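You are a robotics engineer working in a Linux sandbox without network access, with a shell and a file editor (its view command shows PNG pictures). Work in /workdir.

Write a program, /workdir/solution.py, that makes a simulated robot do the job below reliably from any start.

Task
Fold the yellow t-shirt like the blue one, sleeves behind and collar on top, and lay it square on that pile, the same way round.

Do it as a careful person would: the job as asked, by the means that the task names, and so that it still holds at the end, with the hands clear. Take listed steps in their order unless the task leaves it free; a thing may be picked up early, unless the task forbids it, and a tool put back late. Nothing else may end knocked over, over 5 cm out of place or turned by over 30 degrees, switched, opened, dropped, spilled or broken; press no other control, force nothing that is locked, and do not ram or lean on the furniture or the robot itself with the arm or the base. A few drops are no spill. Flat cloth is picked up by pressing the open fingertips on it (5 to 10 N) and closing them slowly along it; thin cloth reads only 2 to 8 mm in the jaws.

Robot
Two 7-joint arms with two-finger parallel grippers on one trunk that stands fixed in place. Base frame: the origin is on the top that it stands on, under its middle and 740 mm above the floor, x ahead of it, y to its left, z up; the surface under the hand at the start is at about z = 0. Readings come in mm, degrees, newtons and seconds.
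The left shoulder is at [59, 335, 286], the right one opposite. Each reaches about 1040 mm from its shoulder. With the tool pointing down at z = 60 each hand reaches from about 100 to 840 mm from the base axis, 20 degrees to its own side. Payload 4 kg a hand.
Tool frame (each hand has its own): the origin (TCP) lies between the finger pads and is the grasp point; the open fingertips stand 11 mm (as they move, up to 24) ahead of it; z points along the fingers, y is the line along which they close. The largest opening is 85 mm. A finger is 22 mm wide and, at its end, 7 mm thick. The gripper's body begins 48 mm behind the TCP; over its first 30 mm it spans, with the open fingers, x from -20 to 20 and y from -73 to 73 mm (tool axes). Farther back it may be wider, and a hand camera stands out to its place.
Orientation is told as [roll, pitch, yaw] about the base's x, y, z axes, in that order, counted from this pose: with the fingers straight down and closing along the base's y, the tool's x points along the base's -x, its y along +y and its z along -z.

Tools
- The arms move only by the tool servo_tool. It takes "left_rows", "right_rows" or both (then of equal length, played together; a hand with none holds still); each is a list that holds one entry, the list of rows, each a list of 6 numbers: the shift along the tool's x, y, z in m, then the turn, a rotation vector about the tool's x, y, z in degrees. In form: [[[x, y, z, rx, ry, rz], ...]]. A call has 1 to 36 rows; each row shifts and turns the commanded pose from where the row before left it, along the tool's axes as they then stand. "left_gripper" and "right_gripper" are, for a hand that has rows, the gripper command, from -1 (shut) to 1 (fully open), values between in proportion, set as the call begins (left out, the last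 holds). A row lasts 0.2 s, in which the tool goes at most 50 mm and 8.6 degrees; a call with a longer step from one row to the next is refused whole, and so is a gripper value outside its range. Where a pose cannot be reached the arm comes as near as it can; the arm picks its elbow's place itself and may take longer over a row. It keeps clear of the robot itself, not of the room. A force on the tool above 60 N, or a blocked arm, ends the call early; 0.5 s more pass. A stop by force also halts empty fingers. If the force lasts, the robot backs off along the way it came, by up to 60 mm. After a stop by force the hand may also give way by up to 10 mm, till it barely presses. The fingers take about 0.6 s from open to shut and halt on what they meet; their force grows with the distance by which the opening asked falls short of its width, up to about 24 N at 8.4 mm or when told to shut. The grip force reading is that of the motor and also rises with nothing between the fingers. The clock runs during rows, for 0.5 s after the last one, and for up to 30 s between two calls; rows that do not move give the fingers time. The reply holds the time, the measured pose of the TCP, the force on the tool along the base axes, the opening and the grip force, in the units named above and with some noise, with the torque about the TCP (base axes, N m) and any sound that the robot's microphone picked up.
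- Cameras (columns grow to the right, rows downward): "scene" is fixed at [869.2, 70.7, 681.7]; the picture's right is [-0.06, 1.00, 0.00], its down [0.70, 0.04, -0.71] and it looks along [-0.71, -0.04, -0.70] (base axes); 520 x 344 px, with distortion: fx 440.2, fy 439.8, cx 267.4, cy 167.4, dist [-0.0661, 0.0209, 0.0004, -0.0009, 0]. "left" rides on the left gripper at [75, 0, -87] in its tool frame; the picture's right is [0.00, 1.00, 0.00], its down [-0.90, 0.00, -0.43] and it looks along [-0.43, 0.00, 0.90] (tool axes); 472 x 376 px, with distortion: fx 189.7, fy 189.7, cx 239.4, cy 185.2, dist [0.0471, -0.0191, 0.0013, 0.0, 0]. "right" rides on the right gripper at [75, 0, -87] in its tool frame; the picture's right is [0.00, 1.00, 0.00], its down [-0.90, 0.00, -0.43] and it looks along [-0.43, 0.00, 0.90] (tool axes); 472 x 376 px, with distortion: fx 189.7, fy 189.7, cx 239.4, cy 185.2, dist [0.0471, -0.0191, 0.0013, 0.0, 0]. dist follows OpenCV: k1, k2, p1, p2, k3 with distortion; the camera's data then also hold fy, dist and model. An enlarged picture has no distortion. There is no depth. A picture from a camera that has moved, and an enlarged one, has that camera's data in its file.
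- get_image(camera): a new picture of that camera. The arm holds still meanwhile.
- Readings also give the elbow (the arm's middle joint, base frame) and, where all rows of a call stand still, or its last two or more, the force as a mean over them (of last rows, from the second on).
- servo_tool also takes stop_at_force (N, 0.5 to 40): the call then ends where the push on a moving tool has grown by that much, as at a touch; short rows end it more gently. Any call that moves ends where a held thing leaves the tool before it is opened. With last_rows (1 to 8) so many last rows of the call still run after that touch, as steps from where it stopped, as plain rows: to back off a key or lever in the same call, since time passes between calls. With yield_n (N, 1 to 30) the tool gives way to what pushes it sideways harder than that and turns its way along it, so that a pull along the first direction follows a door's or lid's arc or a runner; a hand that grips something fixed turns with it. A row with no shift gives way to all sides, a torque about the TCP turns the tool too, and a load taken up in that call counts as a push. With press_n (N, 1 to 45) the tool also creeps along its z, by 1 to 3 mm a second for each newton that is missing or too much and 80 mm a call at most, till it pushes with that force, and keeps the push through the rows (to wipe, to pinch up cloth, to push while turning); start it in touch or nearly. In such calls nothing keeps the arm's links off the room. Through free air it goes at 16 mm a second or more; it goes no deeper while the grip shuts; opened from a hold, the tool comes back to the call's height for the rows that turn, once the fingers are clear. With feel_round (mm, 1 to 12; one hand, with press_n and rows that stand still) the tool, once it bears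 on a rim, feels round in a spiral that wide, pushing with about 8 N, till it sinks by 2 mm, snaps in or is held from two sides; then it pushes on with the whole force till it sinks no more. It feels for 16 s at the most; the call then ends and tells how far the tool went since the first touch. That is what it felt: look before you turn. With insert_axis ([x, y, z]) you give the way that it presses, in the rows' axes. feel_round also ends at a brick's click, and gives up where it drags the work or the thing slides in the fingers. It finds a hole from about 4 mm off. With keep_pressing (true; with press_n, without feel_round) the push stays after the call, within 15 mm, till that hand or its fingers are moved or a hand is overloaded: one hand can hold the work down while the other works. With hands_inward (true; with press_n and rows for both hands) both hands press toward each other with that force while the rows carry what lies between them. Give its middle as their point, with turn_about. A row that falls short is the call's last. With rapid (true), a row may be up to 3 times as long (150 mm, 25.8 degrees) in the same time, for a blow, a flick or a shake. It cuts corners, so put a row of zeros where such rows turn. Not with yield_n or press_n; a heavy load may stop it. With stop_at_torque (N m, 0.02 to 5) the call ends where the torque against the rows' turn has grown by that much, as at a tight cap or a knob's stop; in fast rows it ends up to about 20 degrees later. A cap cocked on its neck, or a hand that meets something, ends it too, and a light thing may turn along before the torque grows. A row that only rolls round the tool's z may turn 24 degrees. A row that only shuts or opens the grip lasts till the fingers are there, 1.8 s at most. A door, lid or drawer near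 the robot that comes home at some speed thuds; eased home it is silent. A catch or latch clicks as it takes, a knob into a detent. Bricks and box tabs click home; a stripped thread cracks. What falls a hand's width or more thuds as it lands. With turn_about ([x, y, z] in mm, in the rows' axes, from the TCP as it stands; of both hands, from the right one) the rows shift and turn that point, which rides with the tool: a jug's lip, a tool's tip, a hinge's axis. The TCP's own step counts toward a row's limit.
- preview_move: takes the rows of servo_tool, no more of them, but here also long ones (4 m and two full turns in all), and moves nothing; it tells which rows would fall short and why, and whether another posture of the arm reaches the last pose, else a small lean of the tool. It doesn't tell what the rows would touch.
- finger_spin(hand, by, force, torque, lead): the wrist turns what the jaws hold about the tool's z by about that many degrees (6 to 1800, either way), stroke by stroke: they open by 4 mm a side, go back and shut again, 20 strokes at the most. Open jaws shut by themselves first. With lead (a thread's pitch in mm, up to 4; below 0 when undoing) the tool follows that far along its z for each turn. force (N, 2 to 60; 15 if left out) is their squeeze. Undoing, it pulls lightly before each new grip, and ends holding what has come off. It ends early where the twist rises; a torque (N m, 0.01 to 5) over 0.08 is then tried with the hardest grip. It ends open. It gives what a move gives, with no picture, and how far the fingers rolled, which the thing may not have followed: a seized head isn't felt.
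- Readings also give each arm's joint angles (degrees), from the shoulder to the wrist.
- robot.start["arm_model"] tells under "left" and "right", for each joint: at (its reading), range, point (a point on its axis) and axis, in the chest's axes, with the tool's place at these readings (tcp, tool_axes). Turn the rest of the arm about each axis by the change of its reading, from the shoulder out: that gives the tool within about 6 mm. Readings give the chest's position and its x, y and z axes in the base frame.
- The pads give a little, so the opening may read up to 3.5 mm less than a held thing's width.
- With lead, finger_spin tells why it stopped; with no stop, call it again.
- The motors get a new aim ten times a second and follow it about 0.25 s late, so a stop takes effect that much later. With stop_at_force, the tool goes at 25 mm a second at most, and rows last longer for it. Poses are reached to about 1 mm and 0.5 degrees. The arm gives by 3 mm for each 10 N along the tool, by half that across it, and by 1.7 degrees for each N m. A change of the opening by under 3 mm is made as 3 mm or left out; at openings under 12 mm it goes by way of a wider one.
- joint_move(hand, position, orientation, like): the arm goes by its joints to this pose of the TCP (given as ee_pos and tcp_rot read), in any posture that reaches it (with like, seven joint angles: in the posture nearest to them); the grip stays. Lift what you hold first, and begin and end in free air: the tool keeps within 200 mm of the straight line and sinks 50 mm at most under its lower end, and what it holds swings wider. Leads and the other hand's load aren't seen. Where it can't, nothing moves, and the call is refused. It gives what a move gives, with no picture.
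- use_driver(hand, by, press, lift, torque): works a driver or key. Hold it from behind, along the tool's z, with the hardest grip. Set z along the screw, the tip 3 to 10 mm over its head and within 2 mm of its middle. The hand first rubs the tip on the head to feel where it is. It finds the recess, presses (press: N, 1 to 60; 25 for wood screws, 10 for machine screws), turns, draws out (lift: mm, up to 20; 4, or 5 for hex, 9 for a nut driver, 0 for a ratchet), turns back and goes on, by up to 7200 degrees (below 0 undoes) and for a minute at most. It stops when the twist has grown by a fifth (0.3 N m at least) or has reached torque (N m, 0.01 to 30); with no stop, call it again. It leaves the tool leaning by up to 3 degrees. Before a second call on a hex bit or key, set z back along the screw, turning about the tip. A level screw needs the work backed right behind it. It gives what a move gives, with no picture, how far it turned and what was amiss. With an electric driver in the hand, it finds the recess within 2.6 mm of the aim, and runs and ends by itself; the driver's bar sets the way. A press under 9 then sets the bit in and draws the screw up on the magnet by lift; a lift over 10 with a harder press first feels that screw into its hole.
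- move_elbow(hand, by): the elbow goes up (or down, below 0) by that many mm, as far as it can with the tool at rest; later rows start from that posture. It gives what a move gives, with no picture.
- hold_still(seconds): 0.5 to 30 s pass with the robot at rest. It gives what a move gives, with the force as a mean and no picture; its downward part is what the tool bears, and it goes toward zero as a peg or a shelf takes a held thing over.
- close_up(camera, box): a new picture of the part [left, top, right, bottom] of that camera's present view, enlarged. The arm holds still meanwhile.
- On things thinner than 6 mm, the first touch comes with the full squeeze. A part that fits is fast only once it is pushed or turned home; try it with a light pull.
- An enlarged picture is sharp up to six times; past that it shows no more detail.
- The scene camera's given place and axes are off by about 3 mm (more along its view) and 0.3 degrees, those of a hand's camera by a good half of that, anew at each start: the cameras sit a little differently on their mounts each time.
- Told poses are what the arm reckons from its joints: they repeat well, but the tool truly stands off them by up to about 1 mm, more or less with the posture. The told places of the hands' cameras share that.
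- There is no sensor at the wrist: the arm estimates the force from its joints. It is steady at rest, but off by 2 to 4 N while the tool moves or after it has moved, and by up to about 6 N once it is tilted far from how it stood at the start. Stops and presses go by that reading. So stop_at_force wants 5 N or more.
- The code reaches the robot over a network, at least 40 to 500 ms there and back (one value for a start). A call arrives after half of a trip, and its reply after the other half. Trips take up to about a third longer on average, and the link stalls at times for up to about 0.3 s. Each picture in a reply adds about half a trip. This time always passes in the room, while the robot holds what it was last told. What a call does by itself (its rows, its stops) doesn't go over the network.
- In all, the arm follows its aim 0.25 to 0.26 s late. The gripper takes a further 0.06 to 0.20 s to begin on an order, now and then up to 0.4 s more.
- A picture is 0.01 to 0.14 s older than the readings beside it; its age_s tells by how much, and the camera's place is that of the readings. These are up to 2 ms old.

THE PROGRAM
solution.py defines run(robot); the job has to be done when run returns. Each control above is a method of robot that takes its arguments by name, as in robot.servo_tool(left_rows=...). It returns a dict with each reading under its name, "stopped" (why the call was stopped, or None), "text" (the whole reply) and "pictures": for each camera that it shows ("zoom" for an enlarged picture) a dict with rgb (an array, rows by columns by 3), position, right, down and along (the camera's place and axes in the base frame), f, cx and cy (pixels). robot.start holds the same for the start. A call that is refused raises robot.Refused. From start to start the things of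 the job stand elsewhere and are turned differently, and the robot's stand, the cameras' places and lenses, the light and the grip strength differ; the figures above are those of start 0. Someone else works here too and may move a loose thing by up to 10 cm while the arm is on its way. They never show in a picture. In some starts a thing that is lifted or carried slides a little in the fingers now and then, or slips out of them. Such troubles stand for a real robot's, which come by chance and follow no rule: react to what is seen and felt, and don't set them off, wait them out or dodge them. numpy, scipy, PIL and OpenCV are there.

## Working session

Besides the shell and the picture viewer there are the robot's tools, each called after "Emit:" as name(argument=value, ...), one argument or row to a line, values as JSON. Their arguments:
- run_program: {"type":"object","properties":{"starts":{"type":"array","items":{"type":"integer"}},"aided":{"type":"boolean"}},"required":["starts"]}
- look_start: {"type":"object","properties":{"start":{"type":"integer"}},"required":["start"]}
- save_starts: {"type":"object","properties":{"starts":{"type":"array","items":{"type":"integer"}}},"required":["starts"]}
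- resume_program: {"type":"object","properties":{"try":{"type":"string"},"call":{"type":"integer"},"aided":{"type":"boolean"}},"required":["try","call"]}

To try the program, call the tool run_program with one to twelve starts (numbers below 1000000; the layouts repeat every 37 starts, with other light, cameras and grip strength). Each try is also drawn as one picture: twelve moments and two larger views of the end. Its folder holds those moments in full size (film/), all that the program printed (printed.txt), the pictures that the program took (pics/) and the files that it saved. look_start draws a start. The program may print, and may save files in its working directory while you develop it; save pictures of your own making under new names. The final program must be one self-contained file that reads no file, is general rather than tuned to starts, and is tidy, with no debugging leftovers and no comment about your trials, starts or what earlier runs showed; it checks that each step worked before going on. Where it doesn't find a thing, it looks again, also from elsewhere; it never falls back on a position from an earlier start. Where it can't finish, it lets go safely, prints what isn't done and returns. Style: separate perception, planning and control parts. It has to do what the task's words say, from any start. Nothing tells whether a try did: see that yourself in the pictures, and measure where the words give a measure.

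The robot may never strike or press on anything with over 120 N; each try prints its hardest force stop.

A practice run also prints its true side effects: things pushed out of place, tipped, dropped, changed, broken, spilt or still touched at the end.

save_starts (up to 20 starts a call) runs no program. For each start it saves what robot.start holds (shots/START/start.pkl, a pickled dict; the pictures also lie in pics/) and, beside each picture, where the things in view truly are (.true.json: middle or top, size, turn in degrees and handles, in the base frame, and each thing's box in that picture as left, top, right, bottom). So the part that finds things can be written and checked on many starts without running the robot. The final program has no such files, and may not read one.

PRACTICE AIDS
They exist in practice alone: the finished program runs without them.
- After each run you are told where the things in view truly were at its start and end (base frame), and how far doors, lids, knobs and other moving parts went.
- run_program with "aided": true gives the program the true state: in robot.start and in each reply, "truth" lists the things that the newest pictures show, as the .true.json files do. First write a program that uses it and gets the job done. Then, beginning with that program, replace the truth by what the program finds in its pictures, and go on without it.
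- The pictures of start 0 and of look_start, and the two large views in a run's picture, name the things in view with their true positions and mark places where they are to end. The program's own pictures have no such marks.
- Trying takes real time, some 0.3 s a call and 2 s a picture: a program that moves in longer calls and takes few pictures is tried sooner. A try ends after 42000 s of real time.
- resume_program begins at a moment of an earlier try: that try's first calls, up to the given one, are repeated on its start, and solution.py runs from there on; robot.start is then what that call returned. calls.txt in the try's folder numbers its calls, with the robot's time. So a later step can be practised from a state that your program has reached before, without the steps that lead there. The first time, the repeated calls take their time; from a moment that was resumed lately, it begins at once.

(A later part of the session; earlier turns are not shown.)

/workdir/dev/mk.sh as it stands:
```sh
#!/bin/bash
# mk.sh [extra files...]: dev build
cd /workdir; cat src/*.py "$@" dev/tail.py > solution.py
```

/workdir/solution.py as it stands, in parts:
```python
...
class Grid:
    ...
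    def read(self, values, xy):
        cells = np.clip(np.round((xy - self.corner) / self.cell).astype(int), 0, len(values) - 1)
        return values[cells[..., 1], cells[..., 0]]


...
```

```bash
cd /workdir && cat src/35_choose.py src/40_arms.py
```

```text
# ================================================================ planning: where to work

@dataclass
class Choice:
    """A move with its plan, the frame in which it leaves the shirt, and a cost that counts later moves too."""
    cost: float = np.inf
    move: Move = None
    plan: Plan = None
    frame: Frame = None


def cheapest(options, limit=np.inf):
    """The best of some (cost, move, frame), given by rising cost, with the arms' effort added."""
    best = Choice()
    for cost, move, frame in options:
        if cost + 1 > min(best.cost, limit):
            break
        plan = move.plan()
        if cost + plan.rating < best.cost:
            best = Choice(cost + plan.rating, move, plan, frame)
    return best


def choose_carry(frame, pile, fold=FOLDED_LENGTH, half=70.0, face_up=False):
    manners = ((0, -15, 0, 45), (1, 5, 35, 45), (2, -15, 0, 20), (4, 15, 30, 25), (6, -15, -20, 0))
    return cheapest((cost, carry(frame, fold, half, pile, face_up, *manner), pile) for cost, *manner in manners)


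class Workplace:
    """The table and the pile on it: where the shirt has room, and how to get it there."""

    def __init__(self, table, pile):
        self.pile = pile
        self.grid = grid = Grid((350, 0), 850, 4.0)
        things = grid.fill(pile.world(FOLDED_CORNERS * 1.08))
        for foot, radius in FEET:
            things |= length(grid.points - foot)[..., 0] < radius
        self.to_edge, self.to_things = self.depth(grid.fill(table)), self.depth(~things)
        self.coarse = Grid((350, 0), 850, 16.0)
        spots = np.concatenate([self.coarse.points, np.zeros(self.coarse.points.shape[:2] + (4,))], -1)
        self.effort = [np.minimum(strain(hand, spots) / 25, 6) ** 1.5 for hand in HANDS]
        self.folding_frames = self.find_folding_frames()

    def depth(self, mask):
        inside, outside = (cv2.distanceTransform(m.astype(np.uint8), cv2.DIST_L2, 5) for m in (mask, ~mask))
        return (inside - outside) * self.grid.cell

    def cloth_cost(self, points):
        """For cloth that only has to lie there; the last but one axis counts the points."""
        return (crowding(self.grid.read(self.to_edge, points).min(-1) + 20, 45)
                + crowding(self.grid.read(self.to_things, points).min(-1) + 5, 30))

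    def pinch_cost(self, points):
        """For cloth that has to be pinched there."""
        return (crowding(self.grid.read(self.to_edge, points).min(-1) - 15, 35)
                + crowding(self.grid.read(self.to_things, points).min(-1) - 22, 30))

    def reach_cost(self, one, other):
        """A quick guess of how hard two hands reach these places."""
        left, right = self.effort
        read = self.coarse.read
        return np.minimum(read(left, one) + read(right, other), read(left, other) + read(right, one))

    def frames(self, lying, pinched, pairs, count, angle_cost):
        """Some (cost, frame) in which a pattern has room; the best, and not too much alike."""
        x, y, angle = (a.ravel() for a in np.meshgrid(np.arange(150, 700, 12.0), np.arange(-420, 421, 12.0),
                                                      np.arange(0, 360, 5.0)))
        centres = np.stack([x, y], -1)
        roomy = np.minimum(self.grid.read(self.to_edge, centres), self.grid.read(self.to_things, centres)) > 90
        centres, angle = centres[roomy], angle[roomy]
        v = direction(angle)
        origins = centres - v * lying[:, 1].mean()

        def place(uv):
            return origins[:, None] + left_of(v)[:, None] * uv[:, :1] + v[:, None] * uv[:, 1:]

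        room = self.cloth_cost(place(lying)) + self.pinch_cost(place(pinched))
        cost = (room + angle_cost(angle) + length(centres - (400, 0))[:, 0] / 400
                + sum(self.reach_cost(*np.moveaxis(place(pair), 1, 0)) for pair in pairs) / len(pairs))
        found = []
        while len(found) < count and cost.size and cost.min() < 60:
            i = cost.argmin()
            found.append((room[i], Frame(origins[i], angle[i])))
            cost[length(centres - centres[i])[:, 0] / 50 + abs((angle - angle[i] + 180) % 360 - 180) / 18 < 1] = np.inf
        return found

    def find_folding_frames(self):
        """Some (cost, frame) in which the shirt can be laid, folded and taken to the pile, the best first."""
        pinched = mirrored([(222, 110), (148, 427), (148, 465)])
        pairs = [pinched[:2], pinched[3:5], mirrored([(78, 437)]), mirrored([(70, 210)]), mirrored([(78, 40)])]
        rated = []
        for cost, frame in self.frames(dense(PATTERN, 35), pinched, pairs, 40, lambda angle: np.maximum(
                abs((angle - self.pile.angle) % 360 - 180) - 110, 0) / 10):
            limit = min([known for known, _ in rated], default=np.inf) + 12
            for move in (half_fold(frame), side_fold(frame, 1), side_fold(frame, -1)):
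                if cost < limit:
                    cost += move.plan().rating
            if cost < limit:
                lay = tracks_of(drape(frame, frame.angle, HEM_HALF, BODY_LENGTH, BODY_LENGTH))
                cost += plan_tracks(lay, np.arange(4) == 3).rating
            if cost < limit:
                rated.append((cost + min(choose_carry(frame, self.pile).cost, 70), frame))
        return sorted(rated, key=lambda entry: entry[0])

    def rest_frames(self, half, hem, count, sideways):
        """Some (cost, frame) for a short lay that leaves the hem at this v.

        Either hand reaches either corner of a hem that points at the robot; sideways says how much that is worth.
        """
        body = dense(np.array([(-170, -30), (170, -30), (170, SHORT_RUN), (-170, SHORT_RUN)]), 35)
        hands = mirrored([(half, SHORT_RUN)])
        pinched = np.vstack([mirrored([(155, hem - 25), (155, hem + 25)]), hands * (0.95, 1.1)])
        pairs = [mirrored([(half, 0)]), hands, mirrored([(155, hem)])]
        return sorted(self.frames(body, pinched, pairs, count, lambda angle: sideways * direction(angle)[:, 0] ** 2),
                      key=lambda entry: entry[0])

    def choose_spread(self, tips):
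        angle = bearing(tips[0] - tips[1]) - 90
        return cheapest(sorted(((cost + 2 * frame.v[0] ** 2, spread_out(tips, frame, end_angle), frame)
                                for cost, frame in self.rest_frames(SLEEVE_HALF, 0, 24, 2)
                                for end_angle in turns_to(frame.angle, angle, 180)), key=lambda option: option[0]))

    def choose_pull(self, point, height, inward):
        return cheapest((cost, pull_out(point, height, inward, frame), frame)
                        for cost, frame in self.rest_frames(HEM_HALF, 0, 6, 0))

    def choose_flat_lay(self, corners, inward, face_up, limit=np.inf):
        """The lay that leaves the shirt face down, ready to be folded."""
        return cheapest(((cost, hem_lay(corners, inward, frame, end_angle, BODY_LENGTH), frame)
                         for cost, frame in self.folding_frames[:6]
                         for end_angle in turns_to(frame.angle + (0 if face_up else 180), bearing(inward))), limit)

    def choose_rest(self, corners, inward, face_up, limit):
        """The short lay, if any is under the limit, after which a flat lay is easy; and which face is then up."""
        best, best_face = Choice(limit), face_up
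        least = self.folding_frames[0][0]
        for cost, frame in self.rest_frames(HEM_HALF, SHORT_RUN, 30, 4):
            for turned in (False, True):
                rest = cheapest(((cost, hem_lay(corners, inward, frame, end_angle, SHORT_RUN), frame) for end_angle in
                                 turns_to(frame.angle + (0 if turned else 180), bearing(inward))), best.cost - least)
                if rest.cost + least < min(best.cost, least + 50):
                    hem = frame.world(mirrored([(HEM_HALF + 4, SHORT_RUN + 10)]))
                    rest.cost += self.choose_flat_lay(hem, -frame.v, face_up != turned, best.cost - rest.cost).cost
                    if rest.cost < best.cost:
                        best, best_face = rest, face_up != turned
            if best.cost < least + 8:
                break
        return best, best_face

    def choose_hem_lay(self, corners, inward, face_up, may_rest):
        """The next lay by the hem and, if it is a short one, whether it leaves the shirt face up."""
        flat = self.choose_flat_lay(corners, inward, face_up)
        if flat.cost > self.folding_frames[0][0] + (8 if may_rest else 25):
            rest, face = self.choose_rest(corners, inward, face_up, flat.cost - 4)
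            if rest.move:
                return rest, face
        return flat, None

    def single_pinches(self, outline):
        """Some (point, height) at which one hand may pinch the cloth, on the table or on the pile."""
        tips = [inset_point(outline, tip, 17) for tip in find_tips(outline)[0]]
        grid = Grid(middle(outline), 300, 10.0)
        inner = grid.points[spread(grid.fill(outline), -1)]
        on_pile = inner[(abs(self.pile.local(inner)) < FOLDED_CORNERS[2] - 25).all(-1)]
        free = sorted((point for point in (*tips, *inner[::25]) if self.pinch_cost(point[None]) < 5),
                      key=lambda point: -distance(point, middle(outline)))
        return [(point, 0) for point in free[:6]] + [(point, PILE_HEIGHT) for point in on_pile[::40]]


# ================================================================ control: the arms

TOOL_AT_REST = np.diag([-1.0, 1.0, -1.0])
RELEASE_OPENING = 28.0


class Stuck(Exception):
    """A move that could not be made."""


def tool_frame(pose):
    """The TCP's place and the tool's rotation matrix."""
    axes = np.stack(tool_axes(pose), -1)
    return pose[:3] - axes[:, 2] * FINGER, axes


class Arms:
    """Moves the hands by poses and keeps the last readings."""

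    def __init__(self, robot):
        self.robot, self.reply = robot, robot.start
        self.aim = {hand: self.pose(hand) for hand in HANDS}

    def call(self, tool, **arguments):
        self.reply = getattr(self.robot, tool)(**arguments)
        return self.reply["stopped"]

    def joints(self, hand):
        return np.array(self.reply[hand + "_joint angles"]) * JOINT_SIGN[hand]

    def width(self, hand):
        return self.reply[hand + "_width"]

    def grip_force(self, hand):
        return self.reply[hand + "_grasp_force"]

    def force(self, hand):
        return np.array(self.reply[hand + "_ft_force"])

    def pose(self, hand, heading=0.0):
        """The measured pose, its heading counted within half a turn of the given one."""
        axes = Rotation.from_euler("xyz", self.reply[hand + "_tcp_rot"], degrees=True).as_matrix() @ TOOL_AT_REST
        lean = unit(axes[:2, 2]) * np.degrees(np.arccos(np.clip(-axes[2, 2], -1, 1)))
        upright = Rotation.from_rotvec([-lean[1], lean[0], 0], degrees=True).apply(axes[:, 0])
        tip = np.array(self.reply[hand + "_ee_pos"]) + axes[:, 2] * FINGER
        return np.array([*tip, nearest_turn(bearing(upright), heading), *lean])

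    def glide(self, poses, stride=45.0, opening=None, **options):
        """Lead the hands together through their poses, by at most stride per row. Tells what stopped them."""
        hands = list(poses)
        corners = np.array([[self.aim[hand], *poses[hand]] for hand in hands])
        legs = np.diff(corners, axis=1)
        turn = 7.0 if options else 13.0
        counts = np.maximum(length(legs[..., :3]) / stride, length(legs[..., 3:]) / turn).max(0)[:, 0]
        course = np.concatenate([corners[:, :1]] + [
            corners[:, i, None] + legs[:, i, None] * (np.arange(1, n + 1) / n)[:, None]
            for i, n in enumerate(np.maximum(np.ceil(counts), 1).astype(int))], 1)
        for first in range(0, course.shape[1] - 1, 36):
            arguments = dict(options) or {"rapid": True}
            for hand, part in zip(hands, course[:, first:first + 37]):
                frames = [tool_frame(pose) for pose in part]
                arguments[hand + "_rows"] = [[
                    [*(axes.T @ (next_place - place) / 1000).tolist(),
                     *Rotation.from_matrix(axes.T @ next_axes).as_rotvec(degrees=True).tolist()]
                    for (place, axes), (next_place, next_axes) in zip(frames, frames[1:])]]
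                if opening is not None:
                    arguments[hand + "_gripper"] = opening / 42.5 - 1
            stopped = self.call("servo_tool", **arguments)
            for hand, part in zip(hands, course[:, first:first + 37]):
                measured = self.pose(hand, part[-1, 3])
                astray = distance(measured[:3], part[-1, :3]) > 12
                stopped = stopped or ("fell short" if astray and not options else None)
                self.aim[hand] = measured if stopped or "press_n" in options else part[-1]
            if stopped:
                return stopped
        return None

    def swing(self, hand, pose, joints):
        """Move one arm by its joints. Tells whether it arrived."""
        place, axes = tool_frame(pose)
        if abs(joints - self.joints(hand)).max() > 8 or distance(self.aim[hand][:3], pose[:3]) > 3:
            orientation = Rotation.from_matrix(axes @ TOOL_AT_REST).as_euler("xyz", degrees=True)
            try:
                self.call("joint_move", hand=hand, position=place.tolist(), orientation=orientation.tolist(),
                          like=(joints * JOINT_SIGN[hand]).tolist())
            except self.robot.Refused:
                return False
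            self.aim[hand] = self.pose(hand)
        self.aim[hand][3] = nearest_turn(self.aim[hand][3], pose[3])
        return distance(self.aim[hand][:3], pose[:3]) < 10

    def travel(self, poses, joints=()):
        """Bring the hands to their poses one after the other; a hand without one is parked."""
        poses = {**PARK, **poses}
        goal = {hand: joints[hand] if hand in joints else joints_for(hand, poses[hand]) for hand in HANDS}
        share = np.linspace(0, 1, 12)[1:, None]
        swept = {hand: balls(hand, self.joints(hand) * (1 - share) + goal[hand] * share) for hand in HANDS}

        def risk(order):
            one, other = order
            return max(pair_cost(swept[one], balls(other, self.joints(other))).max(),
                       pair_cost(swept[other], balls(one, goal[one])).max())

        order = min((HANDS, HANDS[::-1]), key=risk)
        if risk(order) < 3 and all(self.swing(hand, poses[hand], goal[hand]) for hand in order):
            return
        for hands in (order, order[::-1]):
            for hand in (*hands, hands[0]):
                self.swing(hand, PARK[hand], joints_for(hand, PARK[hand]))
            if all(self.swing(hand, poses[hand], goal[hand]) for hand in hands):
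                return
        raise Stuck("the arms found no way to their next places")

    def lift_off(self, hands):
        """Open the hands where they are and lift them, each as far as it can."""
        self.glide({hand: [self.aim[hand] + (0, 0, rise, 0, 0, 0) for rise in (1, 3, 6, 20)] for hand in hands},
                   opening=RELEASE_OPENING)
        for hand in hands:
            above = self.aim[hand] * (1, 1, 0, 1, 1, 1) + (0, 0, max(self.aim[hand][2], 180), 0, 0, 0)
            if self.glide({hand: [above]}, 70):
                self.glide({hand: [above + np.r_[50 * unit((350, 0) - above[:2]), 0, 0, 0, 0]]}, 70)

    def withdraw(self):
        """Let go of anything that is held, and park the hands."""
        try:
            low = [hand for hand in HANDS if self.width(hand) < 15 or self.aim[hand][2] < 120]
            if low:
                self.lift_off(low)
            self.travel({})
        except (Stuck, self.robot.Refused):
            print("The arms could not be parked.")

    def picture(self, camera):
        picture = self.robot.get_image(camera=camera)["pictures"][camera]
        return picture if camera == "scene" else dict(picture, free_rows=0.545 * len(picture["rgb"]))

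    def close_up(self, hand, points):
        """An enlarged picture, by the hand's camera, of the part that holds these points."""
        whole = self.picture(hand)
        size = np.array(whole["rgb"].shape[1::-1])
        pixels = np.clip(np.stack(project(whole, points), -1), 0, size)
        extent = size * np.clip((np.ptp(pixels, axis=0) / size).max(), 0.2, 1)
        corner = np.clip((pixels.min(0) + pixels.max(0) - extent) / 2, 0, size - extent)
        box = [int(v) for v in (*corner, *(corner + extent))]
        part = self.robot.close_up(camera=hand, box=box)["pictures"]["zoom"]
        rows = len(part["rgb"])
        return dict(part, free_rows=min(rows, (whole["free_rows"] - corner[1]) / extent[1] * rows))

    def look_down(self, centre, radius, height=0.0, choice=0):
        """An enlarged picture of a disc from above; choice 1 takes it with the second best hand."""
        hand, pose = viewpoints(np.array([*centre, height]), max(2.15 * radius, 430))[choice]
        self.travel({hand: pose})
        return self.close_up(hand, at_height(centre + radius * direction(np.arange(0, 360, 20)), height))
```

```bash
cd /workdir && cat src/50_job.py dev/tail.py
```

```text
# ================================================================ control: handling the cloth

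class Hands:
    """Carries out planned moves with the cloth, and checks by sight and touch that they take."""

    def __init__(self, arms, table):
        self.arms, self.table = arms, table
        self.baulked = False  # the last move was given up because the cloth seemed to have been moved

    def take(self, move, plan, outline, height):
        """Go to the cloth and pinch it. Tells whether every hand holds it."""
        arms = self.arms
        arms.travel({hand: poses[0] for hand, poses in plan.poses.items()}, plan.joints)
        self.baulked = not self.baulked and not all(
            lies_as_before(arms.picture(hand), outline, poses[PINCH, :2], height, self.table)
            for hand, poses in plan.poses.items())
        if self.baulked:
            return False
        for deeper in (0, 1.5):
            if arms.glide(plan.part(1, PINCH), 70, move.opening):
                break
            if self.pinch({hand: poses[PINCH] - np.r_[0, 0, deeper, 0, 0, 0] for hand, poses in plan.poses.items()},
                          move.opening):
                return True
            arms.glide({hand: [arms.aim[hand] + (0, 0, rise, 0, 0, 0) for rise in (2, 4, 6)] for hand in plan.poses},
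                       opening=move.opening)
        arms.glide(plan.part(0, 1), 70)
        return False

    def pinch(self, poses, opening):
        """Press the open fingertips on the cloth and close them, easing up as they lengthen."""
        arms = self.arms
        if arms.glide({hand: [pose] for hand, pose in poses.items()}, 15):
            return False
        rises = np.array([-0.5, -1, -0.5, 0, 0.5]) + (opening - 34) / 6 * np.array([0.5, 1, 1, 1, 1])
        thick = {hand: 0.3 * max(arms.force(hand)[2] - 10, 0) for hand in poses}
        arms.glide({hand: [pose + (0, 0, rise + thick[hand], 0, 0, 0) for rise in rises] for hand, pose in poses.items()},
                   opening=0, rapid=False)
        return self.holding(poses)

    def holding(self, hands):
        return all(self.arms.width(hand) > 0.9 for hand in hands)

    def lead(self, move, plan, first, last):
        """Carry the cloth along a part of the plan. Tells whether it is still held; if not, it has been put down."""
        arms = self.arms
        stopped = arms.glide(plan.part(first, last), move.stride)
        if not stopped and self.holding(plan.poses):
            return True
        print("A move was broken off:", stopped or "the cloth left the fingers")
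        reached = PINCH + np.argmin(sum(length(poses[PINCH:last, :3] - arms.aim[hand][:3])
                                        for hand, poses in plan.poses.items()))
        if move.opens_out and not self.holding(plan.poses):
            arms.glide({hand: poses[min(reached + 1, len(poses) + RELEASE - 1):RELEASE]
                        for hand, poses in plan.poses.items()}, move.stride)
        else:
            arms.glide({hand: [*poses[reached:PINCH:-1], poses[PINCH] + (0, 0, 15, 0, 0, 0)]
                        for hand, poses in plan.poses.items()}, move.stride)
        arms.lift_off(plan.poses)
        return False

    def let_go(self, plan):
        if self.arms.glide(plan.part(RELEASE), 75, RELEASE_OPENING):
            self.arms.lift_off(plan.poses)

    def perform(self, move, plan, outline, height=3.0):
        """Tells whether the move was made to its end."""
        if plan.cost > FEASIBLE or not self.take(move, plan, outline, height):
            return False
        if not self.lead(move, plan, PINCH + 1, RELEASE):
            return False
        self.let_go(plan)
        return True

    def spread(self, choice, outline):
        """Like perform, but the hands move apart only till the cloth is taut, and less far if their hold is weak."""
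        arms, move, plan = self.arms, choice.move, choice.plan
        stretch = RELEASE - 4
        if not self.take(move, plan, outline, 10) or not self.lead(move, plan, PINCH + 1, stretch):
            return False
        narrow, wide = (distance(*move.tracks[:, step, :2]) for step in (-5, -4))
        weak = min(arms.grip_force(hand) for hand in plan.poses) < 15
        share = max((wide - 55 * weak - narrow) / (wide - narrow), 0.1)
        taut = arms.glide({hand: [poses[stretch - 1] * (1 - share) + poses[stretch] * share]
                           for hand, poses in plan.poses.items()}, stop_at_force=5)
        if taut or weak:
            half = distance(*(arms.aim[hand][:2] for hand in plan.poses)) / 2 - (6 if taut else 0)
            lay = short_lay(choice.frame, move.tracks[0, -1, 3] - 90, half)
            narrower = Move(tracks_of(lay[:1] + lay)).plan({hand: (arms.aim[hand], arms.joints(hand)) for hand in plan.poses})
            plan.poses = {hand: np.vstack([poses[:stretch], narrower.poses[hand][1:]]) for hand, poses in plan.poses.items()}
        if not self.lead(move, plan, stretch, RELEASE):
            return False
        self.let_go(plan)
        return True


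# ================================================================ control: the job

# Poses of the left hand, mirrored for the right one, from which the table is surveyed: from ahead, then the sides.
SURVEYS = np.array([(310, 170, 540, 0, 20, 0), (270, 230, 500, 0, 26, 0), (150, 500, 520, 90, 0, 20)], float)


class Setback(Exception):
    """The shirt does not lie as the next step needs it."""


class Job:
    def __init__(self, arms):
        self.arms = arms
        self.hands = self.table = self.workplace = None
        self.place = None  # where the shirt is thought to be
        self.leeway = 1.0  # grows with each new beginning

    # ---- looking

    def survey(self, pose):
        self.arms.travel({"left": pose, "right": pose * (1, -1, 1, -1, 1, -1)})
        return [self.arms.picture(camera) for camera in (*HANDS, "scene")]

    def search(self, colour, known=None, pictures=None):
        """Places where cloth of this colour may be, looking from further viewpoints as long as more are asked for."""
        if known is not None:
            yield known
        for pose in SURVEYS:
            yield from find_patches(pictures or self.survey(pose), colour, self.table if colour == "yellow" else None)[:3]
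            pictures = None

    def look_at_pile(self, place, choice=0):
        return see_pile(self.arms.look_down(place, 210, PILE_HEIGHT, choice), place, 210)

    def find_pile(self, known=None, pictures=None):
        for choice in (0, 1):
            for place in self.search("blue", known, pictures):
                pile = self.look_at_pile(place, choice)
                if pile and distance(pile.origin, place) > 45:
                    pile = self.look_at_pile(pile.origin, choice) or pile
                if pile:
                    return pile
        raise Stuck("the pile of folded shirts is not to be seen")

    def check_pile(self):
        """Look at the pile again; if it has been moved, plan the work anew."""
        known = self.workplace.pile
        pile = self.look_at_pile(known.origin) or self.look_at_pile(known.origin, 1) or known
        if abs(known.local(pile.world(FOLDED_CORNERS)) - FOLDED_CORNERS).max() > 20:
            pile = self.look_at_pile(pile.origin) or pile
            self.workplace = Workplace(self.table, pile)
        return pile

    def look_round(self):
        pictures = self.survey(SURVEYS[0])
        pile = self.find_pile(pictures=pictures)
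        self.table = find_table(pictures[:2], pile.world(FOLDED_CORNERS))
        if self.table is None:
            self.table = find_table(self.survey(SURVEYS[1])[:2], pile.world(FOLDED_CORNERS))
        if self.table is None:
            raise Stuck("the table's edges are not to be seen")
        self.hands, self.workplace = Hands(self.arms, self.table), Workplace(self.table, pile)
        self.place = next(self.search("yellow", pictures=pictures), None)

    def look_at_shirt(self, radius, height=3.0):
        for place in self.search("yellow", self.place):
            shirt = None
            for choice in (0, 0, 1):
                picture = self.arms.look_down(place, radius, height, choice)
                shirt = see_shirt(picture, place, radius, height, self.table if height < PILE_HEIGHT else None) or shirt
                if shirt is None or shirt.whole:
                    break
                place, size = cv2.minEnclosingCircle(shirt.outline.astype(np.float32))
                place, radius = np.array(place), min(size + 70, 340)
            if shirt:
                self.place = middle(shirt.outline)
                return shirt
        raise Stuck("the yellow shirt is not to be seen")

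    def fits(self, shirt, frame, sides):
        """The shirt's frame, if it lies face down as it should with these sides folded."""
        frame, flaw = fit_pattern(shirt.outline, sides, frame)
        return frame if flaw < self.leeway and shirt.print_area < 150 else None

    # ---- laying the shirt flat

    def shake_out(self, shirt, held, keep_one):
        """Lift the shirt by two tips, or else by one, and put it down more open. Tells where the hands let go."""
        work = self.workplace
        for tips in [pair for pair in tip_pairs(shirt.outline, held, keep_one) if work.pinch_cost(pair) < 5][:4]:
            choice = work.choose_spread(tips)
            if choice.cost < 40:
                if not self.hands.spread(choice, shirt.outline):
                    return held
                self.place = choice.frame.world((0, SHORT_RUN / 2))
                return [self.arms.aim[hand][:2] for hand in HANDS]
        for point, height in work.single_pinches(shirt.outline):
            choice = work.choose_pull(point, height, unit(middle(shirt.outline) - point))
            if choice.cost < 60:
                if self.hands.perform(choice.move, choice.plan, shirt.outline, height + 10):
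                    self.place = choice.frame.world((0, SHORT_RUN / 2))
                return []
        raise Stuck("the shirt lies where no hand can pinch it")

    def lay_flat(self):
        """Bring the shirt to lie flat and face down where it can be folded. Tells its frame and how it looks."""
        expected, hidden_face, held, shakes, lays = None, None, [], 0, 0
        for _ in range(14):
            shirt = self.look_at_shirt(325 if expected or held or hidden_face is not None else 220)
            frame = expected and self.fits(shirt, expected, ())
            if frame and all(side_fold(frame, side).plan().cost < FEASIBLE for side in (-1, 1)):
                return frame, shirt
            if expected:
                self.leeway += 0.05
            hem, choice = find_hem(shirt.outline) if lays < 4 else None, Choice()
            if hem and self.workplace.pinch_cost(hem[0] + hem[1] * 4) < 9:
                face_up = shirt.print_area > 150 or bool(hidden_face)
                choice, face = self.workplace.choose_hem_lay(*hem, face_up, hidden_face is None)
            expected, hidden_face = None, None
            if choice.move is None or choice.plan.cost > FEASIBLE:
                held, shakes, lays = self.shake_out(shirt, held, shakes % 2 == 0), shakes + 1, 0
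            elif self.hands.perform(choice.move, choice.plan, shirt.outline):
                held, hidden_face, expected, lays = [], face, choice.frame if face is None else None, lays + 1
                self.place = choice.frame.world((0, BODY_LENGTH * 0.45 if expected else SHORT_RUN / 2))
        raise Stuck("the shirt would not lie flat")

    # ---- folding

    def fold(self, frame, shirt, sides, make_move):
        """Make the next fold on the shirt whose sides are folded so far. Tells its frame."""
        for _ in range(3):
            shirt = shirt or self.look_at_shirt(315 if len(sides) < 2 else 275, 3 + 3 * len(sides))
            frame = self.fits(shirt, frame, sides)
            if frame is None:
                raise Setback("a fold came out crooked")
            move = make_move(shirt.outline, frame)
            if self.hands.perform(move, move.plan(), shirt.outline):
                return frame
            shirt = None
        raise Setback("a fold could not be made")

    def fold_up(self):
        frame, shirt = self.lay_flat()
        frame = self.fold(frame, shirt, (), lambda outline, f: side_fold(f, 1, *side_points(outline, f, 1)))
        frame = self.fold(frame, None, (1,), lambda outline, f: side_fold(f, -1, *side_points(outline, f, -1)))
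        frame = self.fold(frame, None, (1, -1), lambda outline, f: half_fold(f, *hem_of_strip(outline, f)))
        self.place = frame.world((0, FOLDED_LENGTH / 2))
        return frame

    # ---- piling

    def look_at_folded(self, frame, face_up):
        """The folded shirt, a frame at its middle that is turned like the given one, and its size."""
        shirt = self.look_at_shirt(190, 15 + PILE_HEIGHT * face_up)
        found, size, flaw = see_folded(shirt.outline, frame)
        if flaw > self.leeway or (shirt.print_area > 150) != face_up:
            raise Setback("the folded shirt is not square")
        return shirt, found, size

    def put_on_pile(self, frame):
        on_pile = False
        for _ in range(5):
            pile = pile if on_pile else self.check_pile()
            shirt, frame, size = self.look_at_folded(frame, on_pile)
            corners = frame.world(FOLDED_CORNERS * size / (FOLDED_WIDTH, FOLDED_LENGTH))
            if on_pile and abs(pile.local(corners) - FOLDED_CORNERS).max() < 16 * self.leeway:
                return
            choice = choose_carry(frame.moved(0, -size[1] / 2), pile, size[1], size[0] / 2 - 20, on_pile)
            if choice.plan.cost > FEASIBLE:
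                raise Stuck("both hands cannot reach from the folded shirt to the pile")
            if self.hands.perform(choice.move, choice.plan, shirt.outline, 15 + PILE_HEIGHT * on_pile):
                on_pile, frame, self.place = True, pile, pile.origin
        raise Stuck("the folded shirt does not lie square on the pile")

    def do(self):
        self.look_round()
        for _ in range(4):
            try:
                return self.put_on_pile(self.fold_up())
            except Setback as setback:
                print("Beginning again:", setback)
                self.leeway += 0.15
                self.check_pile()
        raise Stuck("the shirt would not fold neatly")


def run(robot):
    arms = Arms(robot)
    try:
        Job(arms).do()
        print("The yellow shirt lies folded on the pile.")
    except (Stuck, robot.Refused) as trouble:
        print("Not done: the yellow shirt is not folded and square on the pile, because", trouble)
    arms.withdraw()


# ---------------- development only: logging and recording
import time as _t, pickle as _pk
_LOG=open('log.txt','w',buffering=1)
def log(*a): print(*a,file=_LOG)
_np=[0]
LIMIT=globals().get("LIMIT",480)
class SystemExit_(Exception): pass
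def _thing(truth,n): return next((t for t in truth or [] if n in t['name']),None)
class _Spy:
    def __init__(s,r): s._r=r; s.n=0; s.start=r.start; s.Refused=r.Refused; s.truth=r.start.get('truth')
    def __getattr__(s,name):
        f=getattr(s._r,name)
        def g(**k):
            t=_t.time()
            try: o=f(**k)
            except s.Refused as e: log('  REFUSED',name,k.get('hand'),str(e)[:160]); raise
            s.n+=1
            if o.get('truth'): s.truth=o['truth']
            if name in('get_image','close_up'):
                y=_thing(o.get('truth'),'yellow'); b=_thing(o.get('truth'),'blue')
                if name=='get_image': log('#',s.n,'pic',k['camera'],y and {q:y[q] for q in('top_z','lies_open','own_corners','neck')},b and (b['centre'],b['yaw']))
            elif 'left_ee_pos' in o:
                hs=[h for h in HANDS if h+'_rows' in k or k.get('hand')==h]
                log('#',s.n,name[:5],'%.0fs'%(_t.time()-t),'t',o['clock'],'STOP '+str(o['stopped'])[:60] if o['stopped'] else '',*[f"{h[0]}{np.round(o[h+'_ee_pos']).astype(int).tolist()} F{o[h+'_ft_force']} w{o[h+'_width']} g{o[h+'_grasp_force']:.0f}" for h in hs],*[str(v)[:200] for q,v in o.items() if 'reach' in q or 'short' in q])
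                if o['clock']>LIMIT+s.start['clock']: raise SystemExit_('dev limit')
            return o
        return g
def keep(name,obj):
    _np[0]+=1; _pk.dump(obj,open('k%02d_%s.pkl'%(_np[0],name),'wb'))
_run=run
def run(robot):
    global SPY
    SPY=_Spy(robot); t=_t.time()
    try: _run(SPY)
    except SystemExit_ as e: print(e)
    finally: log('END real %.0f s'%(_t.time()-t))
def _wrap(owner,name,after):
    g=globals() if owner is None else None
    f=g[name] if g else getattr(owner,name)
    def w(*a,**k):
        t=_t.time(); r=f(*a,**k)
        try: after(r,_t.time()-t,*a,**k)
        except Exception as e: log('  logerr',name,repr(e))
        return r
    g.__setitem__(name,w) if g else setattr(owner,name,w)
def _F(f): return f and '(%.0f,%.0f,%.1f)'%(*f.origin,f.angle)
def _C(c): return 'cost %.1f plan %.1f %s'%(c.cost,c.plan.cost if c.plan else -1,_F(c.frame))
if 'Job' in globals():
    def _ls(r,t,p,c,rad,h=3.,table=None):
        keep('look',dict(p=p,c=c,r=rad,h=h,table=table,truth=SPY.truth)); log('  SHIRT k%02d'%_np[0],r and (int(area(r.outline)),r.whole,int(r.print_area)))
    _wrap(None,'see_shirt',_ls)
    _wrap(None,'see_pile',lambda r,t,*a:log('  PILE',_F(r)))
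    _wrap(None,'find_table',lambda r,t,*a:log('  TABLE',r is not None and r.round().astype(int).tolist()))
    _wrap(None,'find_hem',lambda r,t,*a:log('  HEM',r and r[0].round().tolist()))
    _wrap(None,'match',lambda r,t,*a:log('  MATCH',_F(r[0]),'%.1f %.1f'%(np.percentile(r[2],80),r[2].max()),r[1][r[2].argmax()].round()))
    _wrap(None,'fit_pattern',lambda r,t,*a:log('  flaw %.2f'%r[1]))
    _wrap(None,'side_points',lambda r,t,*a:log('  SIDE',np.round(r).tolist()))
    _wrap(None,'hem_of_strip',lambda r,t,*a:log('  STRIP',np.round(r)))
    _wrap(None,'see_folded',lambda r,t,*a:log('  FOLDED',_F(r[0]),np.round(r[1]),'flaw %.2f'%r[2],'rel',a[1].local(r[0].origin).round(1)))
    _wrap(None,'lies_as_before',lambda r,t,*a:r or (keep('hover',a),log('  MOVED? k%02d'%_np[0])))
    _wrap(Workplace,'find_folding_frames',lambda r,t,*a:log('  FRAMES %.0fs'%t,[('%.1f'%c,_F(f)) for c,f in r[:3]]))
    _wrap(Workplace,'choose_spread',lambda r,t,*a:log('== SPREAD',a[1].round().tolist(),_C(r)))
    _wrap(Workplace,'choose_pull',lambda r,t,*a:log('== PULL',a[1].round().tolist(),_C(r)))
    _wrap(Workplace,'choose_hem_lay',lambda r,t,*a:log('== HEMLAY %.0fs'%t,'up',a[3],_C(r[0]),'rest',r[1]))
    _take=Hands.take
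    def _tk(s,m,p,*a): log('== take cost %.1f'%p.cost,{h:np.round(q[PINCH]).astype(int).tolist() for h,q in p.poses.items()}); return _take(s,m,p,*a)
    Hands.take=_tk
```

```bash
cd /workdir && dev/mk.sh && python -c "import ast;ast.parse(open('solution.py').read())" && ls runs | tail -5
```

```text
018_start2000
018_start2001
018_start2011
019_start2001
020_start2001
```

Emit:
run_program(
  starts=[2035,2038,2041,2044],
  aided=true,
)

```text
start 2035: the program ran to its end; ended at 486 s after 199 calls; force stops 0; side effects: none; picture: runs/021_start2035/film.png
truly, at the start (base frame, mm): yellow t-shirt middle [473.0, 36.0, 31.0], its own corners (two of the hem, then the upper outer ends) [[505.0, 40.0, 2.0], [478.0, 53.0, 1.0], [419.0, 128.0, 1.0], [476.0, -69.0, 2.0]], the middle of its top edge [427.0, 11.0, 2.0], 21% lying open; folded blue t-shirt middle [540.0, 350.0, 31.0], turned 64.0 degrees; folded red t-shirt middle [536.0, 356.0, 10.0], turned 61.0 degrees
truly, at the end (base frame, mm): yellow t-shirt middle [327.0, 44.0, 8.0], its own corners (two of the hem, then the upper outer ends) [[532.0, 179.0, 24.0], [368.0, -16.0, 20.0], [160.0, 56.0, 28.0], [481.0, -120.0, 2.0]], the middle of its top edge [231.0, -72.0, 2.0], 60% lying open; folded blue t-shirt middle [544.0, 343.0, 31.0], turned 59.0 degrees; folded red t-shirt middle [537.0, 350.0, 10.0], turned 57.0 degrees
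Beginning again: the folded shirt is not square
A move was broken off: stopped in row 3 (right hand): the held thing left the tool; the commanded pose is now the measured one
A move was broken off: stopped in row 4 (right hand): the held thing left the tool; the commanded pose is now the measured one
dev limit

start 2038: the program ran to its end; ended at 485 s after 177 calls; force stops 0; side effects: none; picture: runs/021_start2038/film.png
truly, at the start (base frame, mm): yellow t-shirt middle [360.0, 15.0, 31.0], its own corners (two of the hem, then the upper outer ends) [[392.0, 18.0, 2.0], [366.0, 32.0, 1.0], [312.0, 110.0, 1.0], [357.0, -89.0, 2.0]], the middle of its top edge [313.0, -7.0, 2.0], 21% lying open; folded blue t-shirt middle [313.0, 337.0, 31.0], turned 64.0 degrees; folded red t-shirt middle [308.0, 344.0, 10.0], turned 61.0 degrees
truly, at the end (base frame, mm): yellow t-shirt middle [269.0, 19.0, 10.0], its own corners (two of the hem, then the upper outer ends) [[124.0, -163.0, 2.0], [411.0, -170.0, 2.0], [480.0, 110.0, 7.0], [104.0, 131.0, 25.0]], the middle of its top edge [244.0, 36.0, 11.0], 65% lying open
Beginning again: the folded shirt is not square
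dev limit

start 2041: the program ran to its end; ended at 258 s after 98 calls; force stops 0; side effects: none; picture: runs/021_start2041/film.png
truly, at the start (base frame, mm): yellow t-shirt middle [334.0, -18.0, 31.0], its own corners (two of the hem, then the upper outer ends) [[362.0, -2.0, 2.0], [332.0, -1.0, 1.0], [250.0, 47.0, 1.0], [376.0, -114.0, 2.0]], the middle of its top edge [301.0, -59.0, 2.0], 21% lying open; folded blue t-shirt middle [354.0, 398.0, 31.0], turned 93.0 degrees; folded red t-shirt middle [342.0, 404.0, 10.0], turned 90.0 degrees
truly, at the end (base frame, mm): yellow t-shirt middle [355.0, 390.0, 56.0], its own corners (two of the hem, then the upper outer ends) [[285.0, 293.0, 31.0], [301.0, 448.0, 44.0], [355.0, 434.0, 54.0], [308.0, 352.0, 55.0]], the middle of its top edge [234.0, 388.0, 30.0], 29% lying open; folded blue t-shirt middle [354.0, 398.0, 31.0], turned 93.0 degrees; folded red t-shirt middle [342.0, 404.0, 10.0], turned 90.0 degrees
The yellow shirt lies folded on the pile.

start 2044: the program ran to its end; ended at 421 s after 165 calls; force stops 0; side effects: none; picture: runs/021_start2044/film.png
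truly, at the start (base frame, mm): yellow t-shirt middle [445.0, -13.0, 31.0], its own corners (two of the hem, then the upper outer ends) [[476.0, -3.0, 2.0], [447.0, 5.0, 1.0], [379.0, 71.0, 1.0], [464.0, -116.0, 2.0]], the middle of its top edge [403.0, -44.0, 2.0], 21% lying open; folded blue t-shirt middle [409.0, 364.0, 31.0], turned 85.0 degrees; folded red t-shirt middle [399.0, 377.0, 10.0], turned 82.0 degrees
truly, at the end (base frame, mm): yellow t-shirt middle [426.0, 365.0, 58.0], its own corners (two of the hem, then the upper outer ends) [[368.0, 349.0, 43.0], [377.0, 452.0, 48.0], [429.0, 385.0, 54.0], [377.0, 326.0, 50.0]], the middle of its top edge [295.0, 375.0, 42.0], 29% lying open
Beginning again: a fold came out crooked
The yellow shirt lies folded on the pile.
```

```bash
cd /workdir && for s in 2035 2038 2041 2044; do echo == $s; grep -v '^#' runs/021_start$s/log.txt | cut -c1-170; done
```

```text
== 2035
  PILE (545,349,335.0)
  TABLE [[754, -418], [754, 600], [-40, 600], [-40, -418]]
  FRAMES 12s [('0.9', '(569,-140,140.0)'), ('1.0', '(615,-121,150.0)'), ('1.0', '(351,-229,70.0)')]
  SHIRT k01 (29909, np.True_, 274)
  HEM None
== SPREAD [[419.0, 130.0], [546.0, -40.0]] cost 0.0 plan 0.3 (390,-161,90.0)
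== take cost 0.3 {'left': [419, 129, 0, -53, 1, -1], 'right': [545, -40, 0, -53, -1, 1]}
  SHIRT k02 (83452, np.True_, 0)
  HEM [[215.0, -86.0], [506.0, -116.0]]
== HEMLAY 0s up False cost 1.0 plan 0.8 (569,-140,140.0) rest None
== take cost 0.8 {'left': [221, -83, 0, -6, 0, 0], 'right': [500, -112, 0, 174, 0, 0]}
  SHIRT k03 (138984, np.True_, 0)
  MATCH (564,-117,140.1) 7.0 50.7 [238. 102.]
  flaw 0.87
  MATCH (564,-117,140.2) 7.0 50.7 [238. 102.]
  flaw 0.87
  SIDE [[163.0, 78.0], [140.0, 424.0]]
== take cost 0.1 {'right': [400, -192, 0, 140, 0, 0], 'left': [149, 47, 0, -40, 0, 0]}
  SHIRT k04 (102033, np.True_, 0)
  MATCH (564,-113,141.3) 9.2 51.6 [-238.  102.]
  flaw 0.95
  SIDE [[167.0, 105.0], [125.0, 425.0]]
== take cost 1.3 {'right': [581, 87, 3, -39, -14, 11], 'left': [305, 254, 3, -39, -14, 11]}
  SHIRT k05 (74833, np.True_, 0)
  MATCH (569,-112,140.1) 6.0 16.9 [-7. 17.]
  flaw 0.77
  STRIP [ -1.  83. 434.]
== take cost 0.5 {'left': [292, 224, 2, 50, -6, -7], 'right': [191, 103, 1, 50, 4, 5]}
  PILE (544,349,335.1)
  SHIRT k06 (41339, np.True_, 0)
  FOLDED (471,-26,137.6) [182. 242.] flaw 0.89 rel [ -2.5 130.9]
== take cost 1.5 {'left': [435, 97, 3, 48, -7, -7], 'right': [345, -1, 3, 48, 7, 7]}
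  SHIRT k07 (47679, np.True_, 632)
  FOLDED (539,348,339.9) [216. 243.] flaw 1.60 rel [-2.8 -4.4]
  PILE None
  PILE None
  SHIRT k08 (60886, np.True_, 830)
  HEM None
== PULL [388.0, 292.0] cost 0.0 plan 0.0 (277,0,0.0)
== take cost 0.0 {'left': [388, 292, 0, -69, 0, 0]}
  SHIRT k09 (58502, np.True_, 882)
  HEM None
== PULL [591.0, 459.0] cost 0.0 plan 0.0 (277,0,0.0)
== take cost 0.0 {'left': [591, 459, 0, -24, 0, 0]}
  SHIRT k10 (57743, np.True_, 859)
  HEM None
== PULL [398.0, 283.0] cost 0.0 plan 0.0 (277,0,0.0)
== take cost 0.0 {'left': [398, 283, 0, -67, 0, 0]}
  SHIRT k11 (52834, np.True_, 0)
  HEM None
== SPREAD [[552.0, 22.0], [258.0, -96.0]] cost 0.0 plan 0.3 (390,-161,90.0)
== take cost 0.3 {'right': [552, 22, 0, 22, 0, 0], 'left': [258, -96, 0, -158, 0, 0]}
  SHIRT k12 (41988, np.False_, 0)
  SHIRT k13 (51744, np.True_, 0)
  HEM None
== SPREAD [[166.0, 131.0], [297.0, -160.0]] cost 0.1 plan 0.7 (390,-161,90.0)
== take cost 0.7 {'left': [163, 138, 3, -66, -7, 16], 'right': [297, -160, 0, 114, 0, 0]}
  SHIRT k14 (18977, np.False_, 0)
  SHIRT k15 (45540, np.False_, 0)
  SHIRT k16 (50881, np.True_, 0)
  HEM None
== SPREAD [[608.0, 128.0], [424.0, -129.0]] cost 0.0 plan 0.3 (390,-161,90.0)
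== take cost 0.3 {'left': [608, 128, 0, 54, 0, 0], 'right': [424, -129, 0, 54, 0, 0]}
END real 1974 s
== 2038
  PILE (316,333,335.0)
  TABLE [[550, -420], [550, 600], [-40, 600], [-40, -409]]
  FRAMES 12s [('2.7', '(268,-275,80.0)'), ('3.3', '(511,-147,160.0)'), ('3.4', '(275,-314,85.0)')]
  SHIRT k01 (29891, np.True_, 240)
  HEM None
== SPREAD [[309.0, 110.0], [426.0, -67.0]] cost 0.2 plan 0.9 (282,-161,90.0)
== take cost 0.9 {'left': [305, 116, 3, -57, -9, 14], 'right': [425, -66, 0, -57, -1, 1]}
  SHIRT k02 (89834, np.True_, 0)
  HEM [[116.0, -124.0], [419.0, -142.0]]
== HEMLAY 0s up False cost 5.1 plan 3.1 (268,-275,80.0) rest None
== take cost 3.1 {'left': [115, -120, 3, -3, -18, 1], 'right': [413, -138, 0, 177, 0, 0]}
  SHIRT k03 (143319, np.True_, 0)
  MATCH (286,-270,82.0) 6.7 47.8 [238. 102.]
  flaw 0.82
  MATCH (287,-270,82.1) 6.7 47.5 [238. 102.]
  flaw 0.82
  SIDE [[173.0, 75.0], [150.0, 425.0]]
== take cost 1.4 {'right': [124, -179, 3, 82, -3, -20], 'left': [198, 178, 3, -98, 2, 16]}
  SHIRT k04 (106795, np.True_, 0)
  MATCH (286,-268,82.8) 5.5 28.1 [-238.  102.]
  flaw 0.54
  SIDE [[203.0, 135.0], [140.0, 422.0]]
== take cost 1.2 {'right': [505, -160, 0, 83, 0, 0], 'left': [478, 133, 0, -97, 0, 0]}
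  SHIRT k05 (77658, np.True_, 0)
  MATCH (291,-256,81.9) 3.1 8.7 [11.  8.]
  flaw 0.40
  STRIP [ -0.  78. 438.]
== take cost 1.2 {'right': [425, 161, 1, -8, -8, 1], 'left': [269, 183, 2, -188, -10, 1]}
  PILE (316,333,335.0)
  SHIRT k06 (39146, np.True_, 0)
  FOLDED (311,-132,83.7) [181. 226.] flaw 0.39 rel [ -3.1 126.1]
== take cost 0.3 {'left': [388, -38, 3, -6, -10, 1], 'right': [258, -24, 3, -6, 10, -1]}
  SHIRT k07 (42672, np.True_, 702)
  FOLDED (310,334,331.7) [197. 231.] flaw 0.74 rel [-1.8 -5.7]
== take cost 0.2 {'right': [366, 219, 44, 62, 4, 7], 'left': [437, 351, 44, 62, -4, -7]}
  SHIRT k08 (47022, np.True_, 708)
  FOLDED (313,348,249.5) [223. 232.] flaw 2.49 rel [12.4 -9. ]
  PILE None
  PILE None
  SHIRT k09 (60202, np.True_, 947)
  HEM None
== PULL [277.0, 489.0] cost 0.0 plan 0.1 (479,-0,180.0)
== take cost 0.1 {'left': [276, 489, 0, 11, -2, 0]}
  SHIRT k10 (35722, np.True_, 24)
  HEM None
== SPREAD [[226.0, 1.0], [542.0, 49.0]] cost 0.1 plan 0.7 (282,-161,90.0)
== take cost 0.7 {'right': [219, 0, 3, 9, -18, -3], 'left': [542, 49, 0, 9, 0, 0]}
  SHIRT k11 (118966, np.True_, 562)
  HEM None
== SPREAD [[502.0, 104.0], [171.0, -176.0]] cost 0.1 plan 0.8 (282,-161,90.0)
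== take cost 0.8 {'left': [502, 104, 0, 40, 0, 0], 'right': [166, -180, 3, 40, -14, -12]}
  SHIRT k12 (85079, np.True_, 0)
  HEM None
== SPREAD [[366.0, -144.0], [66.0, 108.0]] cost 0.2 plan 0.9 (282,-161,90.0)
== take cost 0.9 {'left': [366, -144, 0, -220, 0, 0], 'right': [61, 112, 3, -40, -14, 12]}
END real 1824 s
== 2041
  PILE (358,399,4.2)
  TABLE [[550, 566], [-40, 566], [-40, -475], [550, -464]]
  FRAMES 12s [('1.8', '(268,-227,80.0)'), ('2.3', '(268,215,280.0)'), ('2.4', '(275,-266,85.0)')]
  SHIRT k01 (30248, np.True_, 245)
  HEM None
== SPREAD [[245.0, 45.0], [429.0, -63.0]] cost 0.2 plan 0.8 (282,-161,90.0)
== take cost 0.8 {'left': [239, 49, 3, -30, -15, 9], 'right': [429, -63, 0, -30, -1, 0]}
  SHIRT k02 (91744, np.True_, 0)
  HEM [[130.0, -130.0], [428.0, -145.0]]
== HEMLAY 0s up False cost 2.7 plan 1.3 (268,215,280.0) rest None
== take cost 1.3 {'right': [129, -126, 3, -3, -20, 1], 'left': [422, -141, 0, -3, 0, 0]}
  SHIRT k03 (145186, np.True_, 0)
  MATCH (262,203,280.0) 6.9 35.0 [-238.  102.]
  flaw 0.60
  MATCH (262,203,280.0) 6.9 35.0 [-238.  102.]
  flaw 0.60
  SIDE [[185.0, 93.0], [156.0, 421.0]]
== take cost 1.3 {'left': [460, 143, 0, -80, 0, 0], 'right': [489, -185, 0, 100, 0, 0]}
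  SHIRT k04 (108027, np.True_, 0)
  MATCH (264,197,281.2) 4.5 38.3 [-238.  102.]
  flaw 0.66
  SIDE [[198.0, 148.0], [139.0, 423.0]]
== take cost 2.0 {'left': [99, 13, 0, -79, 0, 0], 'right': [211, -252, 5, 101, 6, -31]}
  SHIRT k05 (70812, np.True_, 0)
  MATCH (259,193,280.9) 8.1 12.3 [-14.  12.]
  flaw 0.90
  STRIP [ -1.  73. 435.]
== take cost 1.4 {'right': [264, -243, 2, 191, -9, -2], 'left': [406, -216, 2, 11, -9, -2]}
  PILE (358,398,4.2)
  SHIRT k06 (35909, np.True_, 0)
  FOLDED (285,71,279.1) [169. 222.] flaw 0.76 rel [  2.4 124.6]
== take cost 1.9 {'left': [234, -37, 2, 9, -7, -1], 'right': [357, -18, 6, 9, -29, -5]}
  SHIRT k07 (39678, np.True_, 776)
  FOLDED (351,388,4.9) [186. 224.] flaw 0.66 rel [-9.5 -8. ]
END real 986 s
== 2044
  PILE (413,364,356.0)
  TABLE [[650, 585], [-40, 561], [-40, -409], [650, -421]]
  FRAMES 13s [('0.8', '(303,-277,70.0)'), ('0.8', '(359,-242,85.0)'), ('0.9', '(621,-24,180.0)')]
  SHIRT k01 (30758, np.True_, 328)
  HEM None
== SPREAD [[376.0, 72.0], [531.0, -77.0]] cost 0.0 plan 0.3 (342,-113,90.0)
== take cost 0.3 {'left': [376, 71, 0, -44, 0, 0], 'right': [531, -77, 0, -44, 0, 0]}
  SHIRT k02 (91694, np.True_, 0)
  HEM [[185.0, -82.0], [494.0, -79.0]]
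== HEMLAY 0s up False cost 1.1 plan 1.1 (303,-277,70.0) rest None
== take cost 1.1 {'right': [184, -78, 3, 1, -18, 0], 'left': [488, -75, 0, -179, 0, 0]}
  SHIRT k03 (143070, np.True_, 0)
  MATCH (335,-273,72.9) 7.1 48.8 [-238.  102.]
  flaw 0.84
  MATCH (336,-273,73.1) 7.0 49.2 [-238.  102.]
  flaw 0.85
  SIDE [[184.0, 103.0], [147.0, 430.0]]
== take cost 0.1 {'right': [189, -124, 1, 73, -2, -6], 'left': [320, 180, 0, -107, 0, 0]}
  SHIRT k04 (102625, np.True_, 0)
  MATCH (345,-275,75.2) 8.3 59.4 [-238.  102.]
  flaw 1.02
  PILE (413,364,356.1)
  SHIRT k05 (102610, np.False_, 0)
  SHIRT k06 (103434, np.True_, 0)
  HEM None
== SPREAD [[580.0, 105.0], [292.0, -242.0]] cost 0.0 plan 0.2 (342,-113,90.0)
== take cost 0.2 {'left': [580, 105, 0, 50, 0, 0], 'right': [290, -244, 1, 50, -4, -5]}
  SHIRT k07 (86110, np.True_, 0)
  HEM None
== SPREAD [[426.0, -80.0], [142.0, 39.0]] cost 0.0 plan 0.1 (342,-113,90.0)
== take cost 0.1 {'left': [426, -80, 0, -23, 0, 0], 'right': [142, 39, 0, -23, 0, 0]}
  SHIRT k08 (119212, np.True_, 0)
  HEM [[539.0, -120.0], [520.0, 192.0]]
== HEMLAY 0s up False cost 0.8 plan 0.2 (303,-277,70.0) rest None
== take cost 0.2 {'right': [535, -114, 0, -86, 0, 0], 'left': [516, 186, 0, -86, 0, 0]}
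  SHIRT k09 (135490, np.True_, 0)
  MATCH (304,-264,69.8) 9.5 61.9 [238. 102.]
  flaw 1.07
  MATCH (304,-264,69.6) 9.5 62.3 [238. 102.]
  flaw 1.07
  SIDE [[163.0, 69.0], [149.0, 424.0]]
== take cost 0.2 {'right': [173, -148, 2, 70, -3, -9], 'left': [312, 185, 0, -110, 0, 0]}
  SHIRT k10 (103388, np.True_, 0)
  MATCH (297,-261,69.7) 8.0 50.3 [-238.  102.]
  flaw 0.87
  SIDE [[175.0, 124.0], [147.0, 426.0]]
== take cost 1.7 {'right': [503, -205, 0, 70, 0, 0], 'left': [580, 81, 3, 70, -6, -17]}
  SHIRT k11 (75686, np.True_, 0)
  MATCH (305,-257,68.8) 5.9 12.1 [ 4. 12.]
  flaw 0.66
  STRIP [  0.  81. 431.]
== take cost 1.0 {'right': [531, 111, 1, -21, -7, 3], 'left': [377, 171, 2, -201, -10, 4]}
  PILE (412,364,356.1)
  SHIRT k12 (37250, np.True_, 0)
  FOLDED (350,-142,70.0) [179. 216.] flaw 0.48 rel [ -0.4 123.9]
== take cost 1.1 {'left': [443, -73, 3, -20, -9, 3], 'right': [322, -29, 3, -20, 9, -3]}
  SHIRT k13 (41505, np.True_, 643)
  FOLDED (408,367,353.5) [189. 235.] flaw 0.53 rel [ 2.6 -4.1]
END real 1681 s
```

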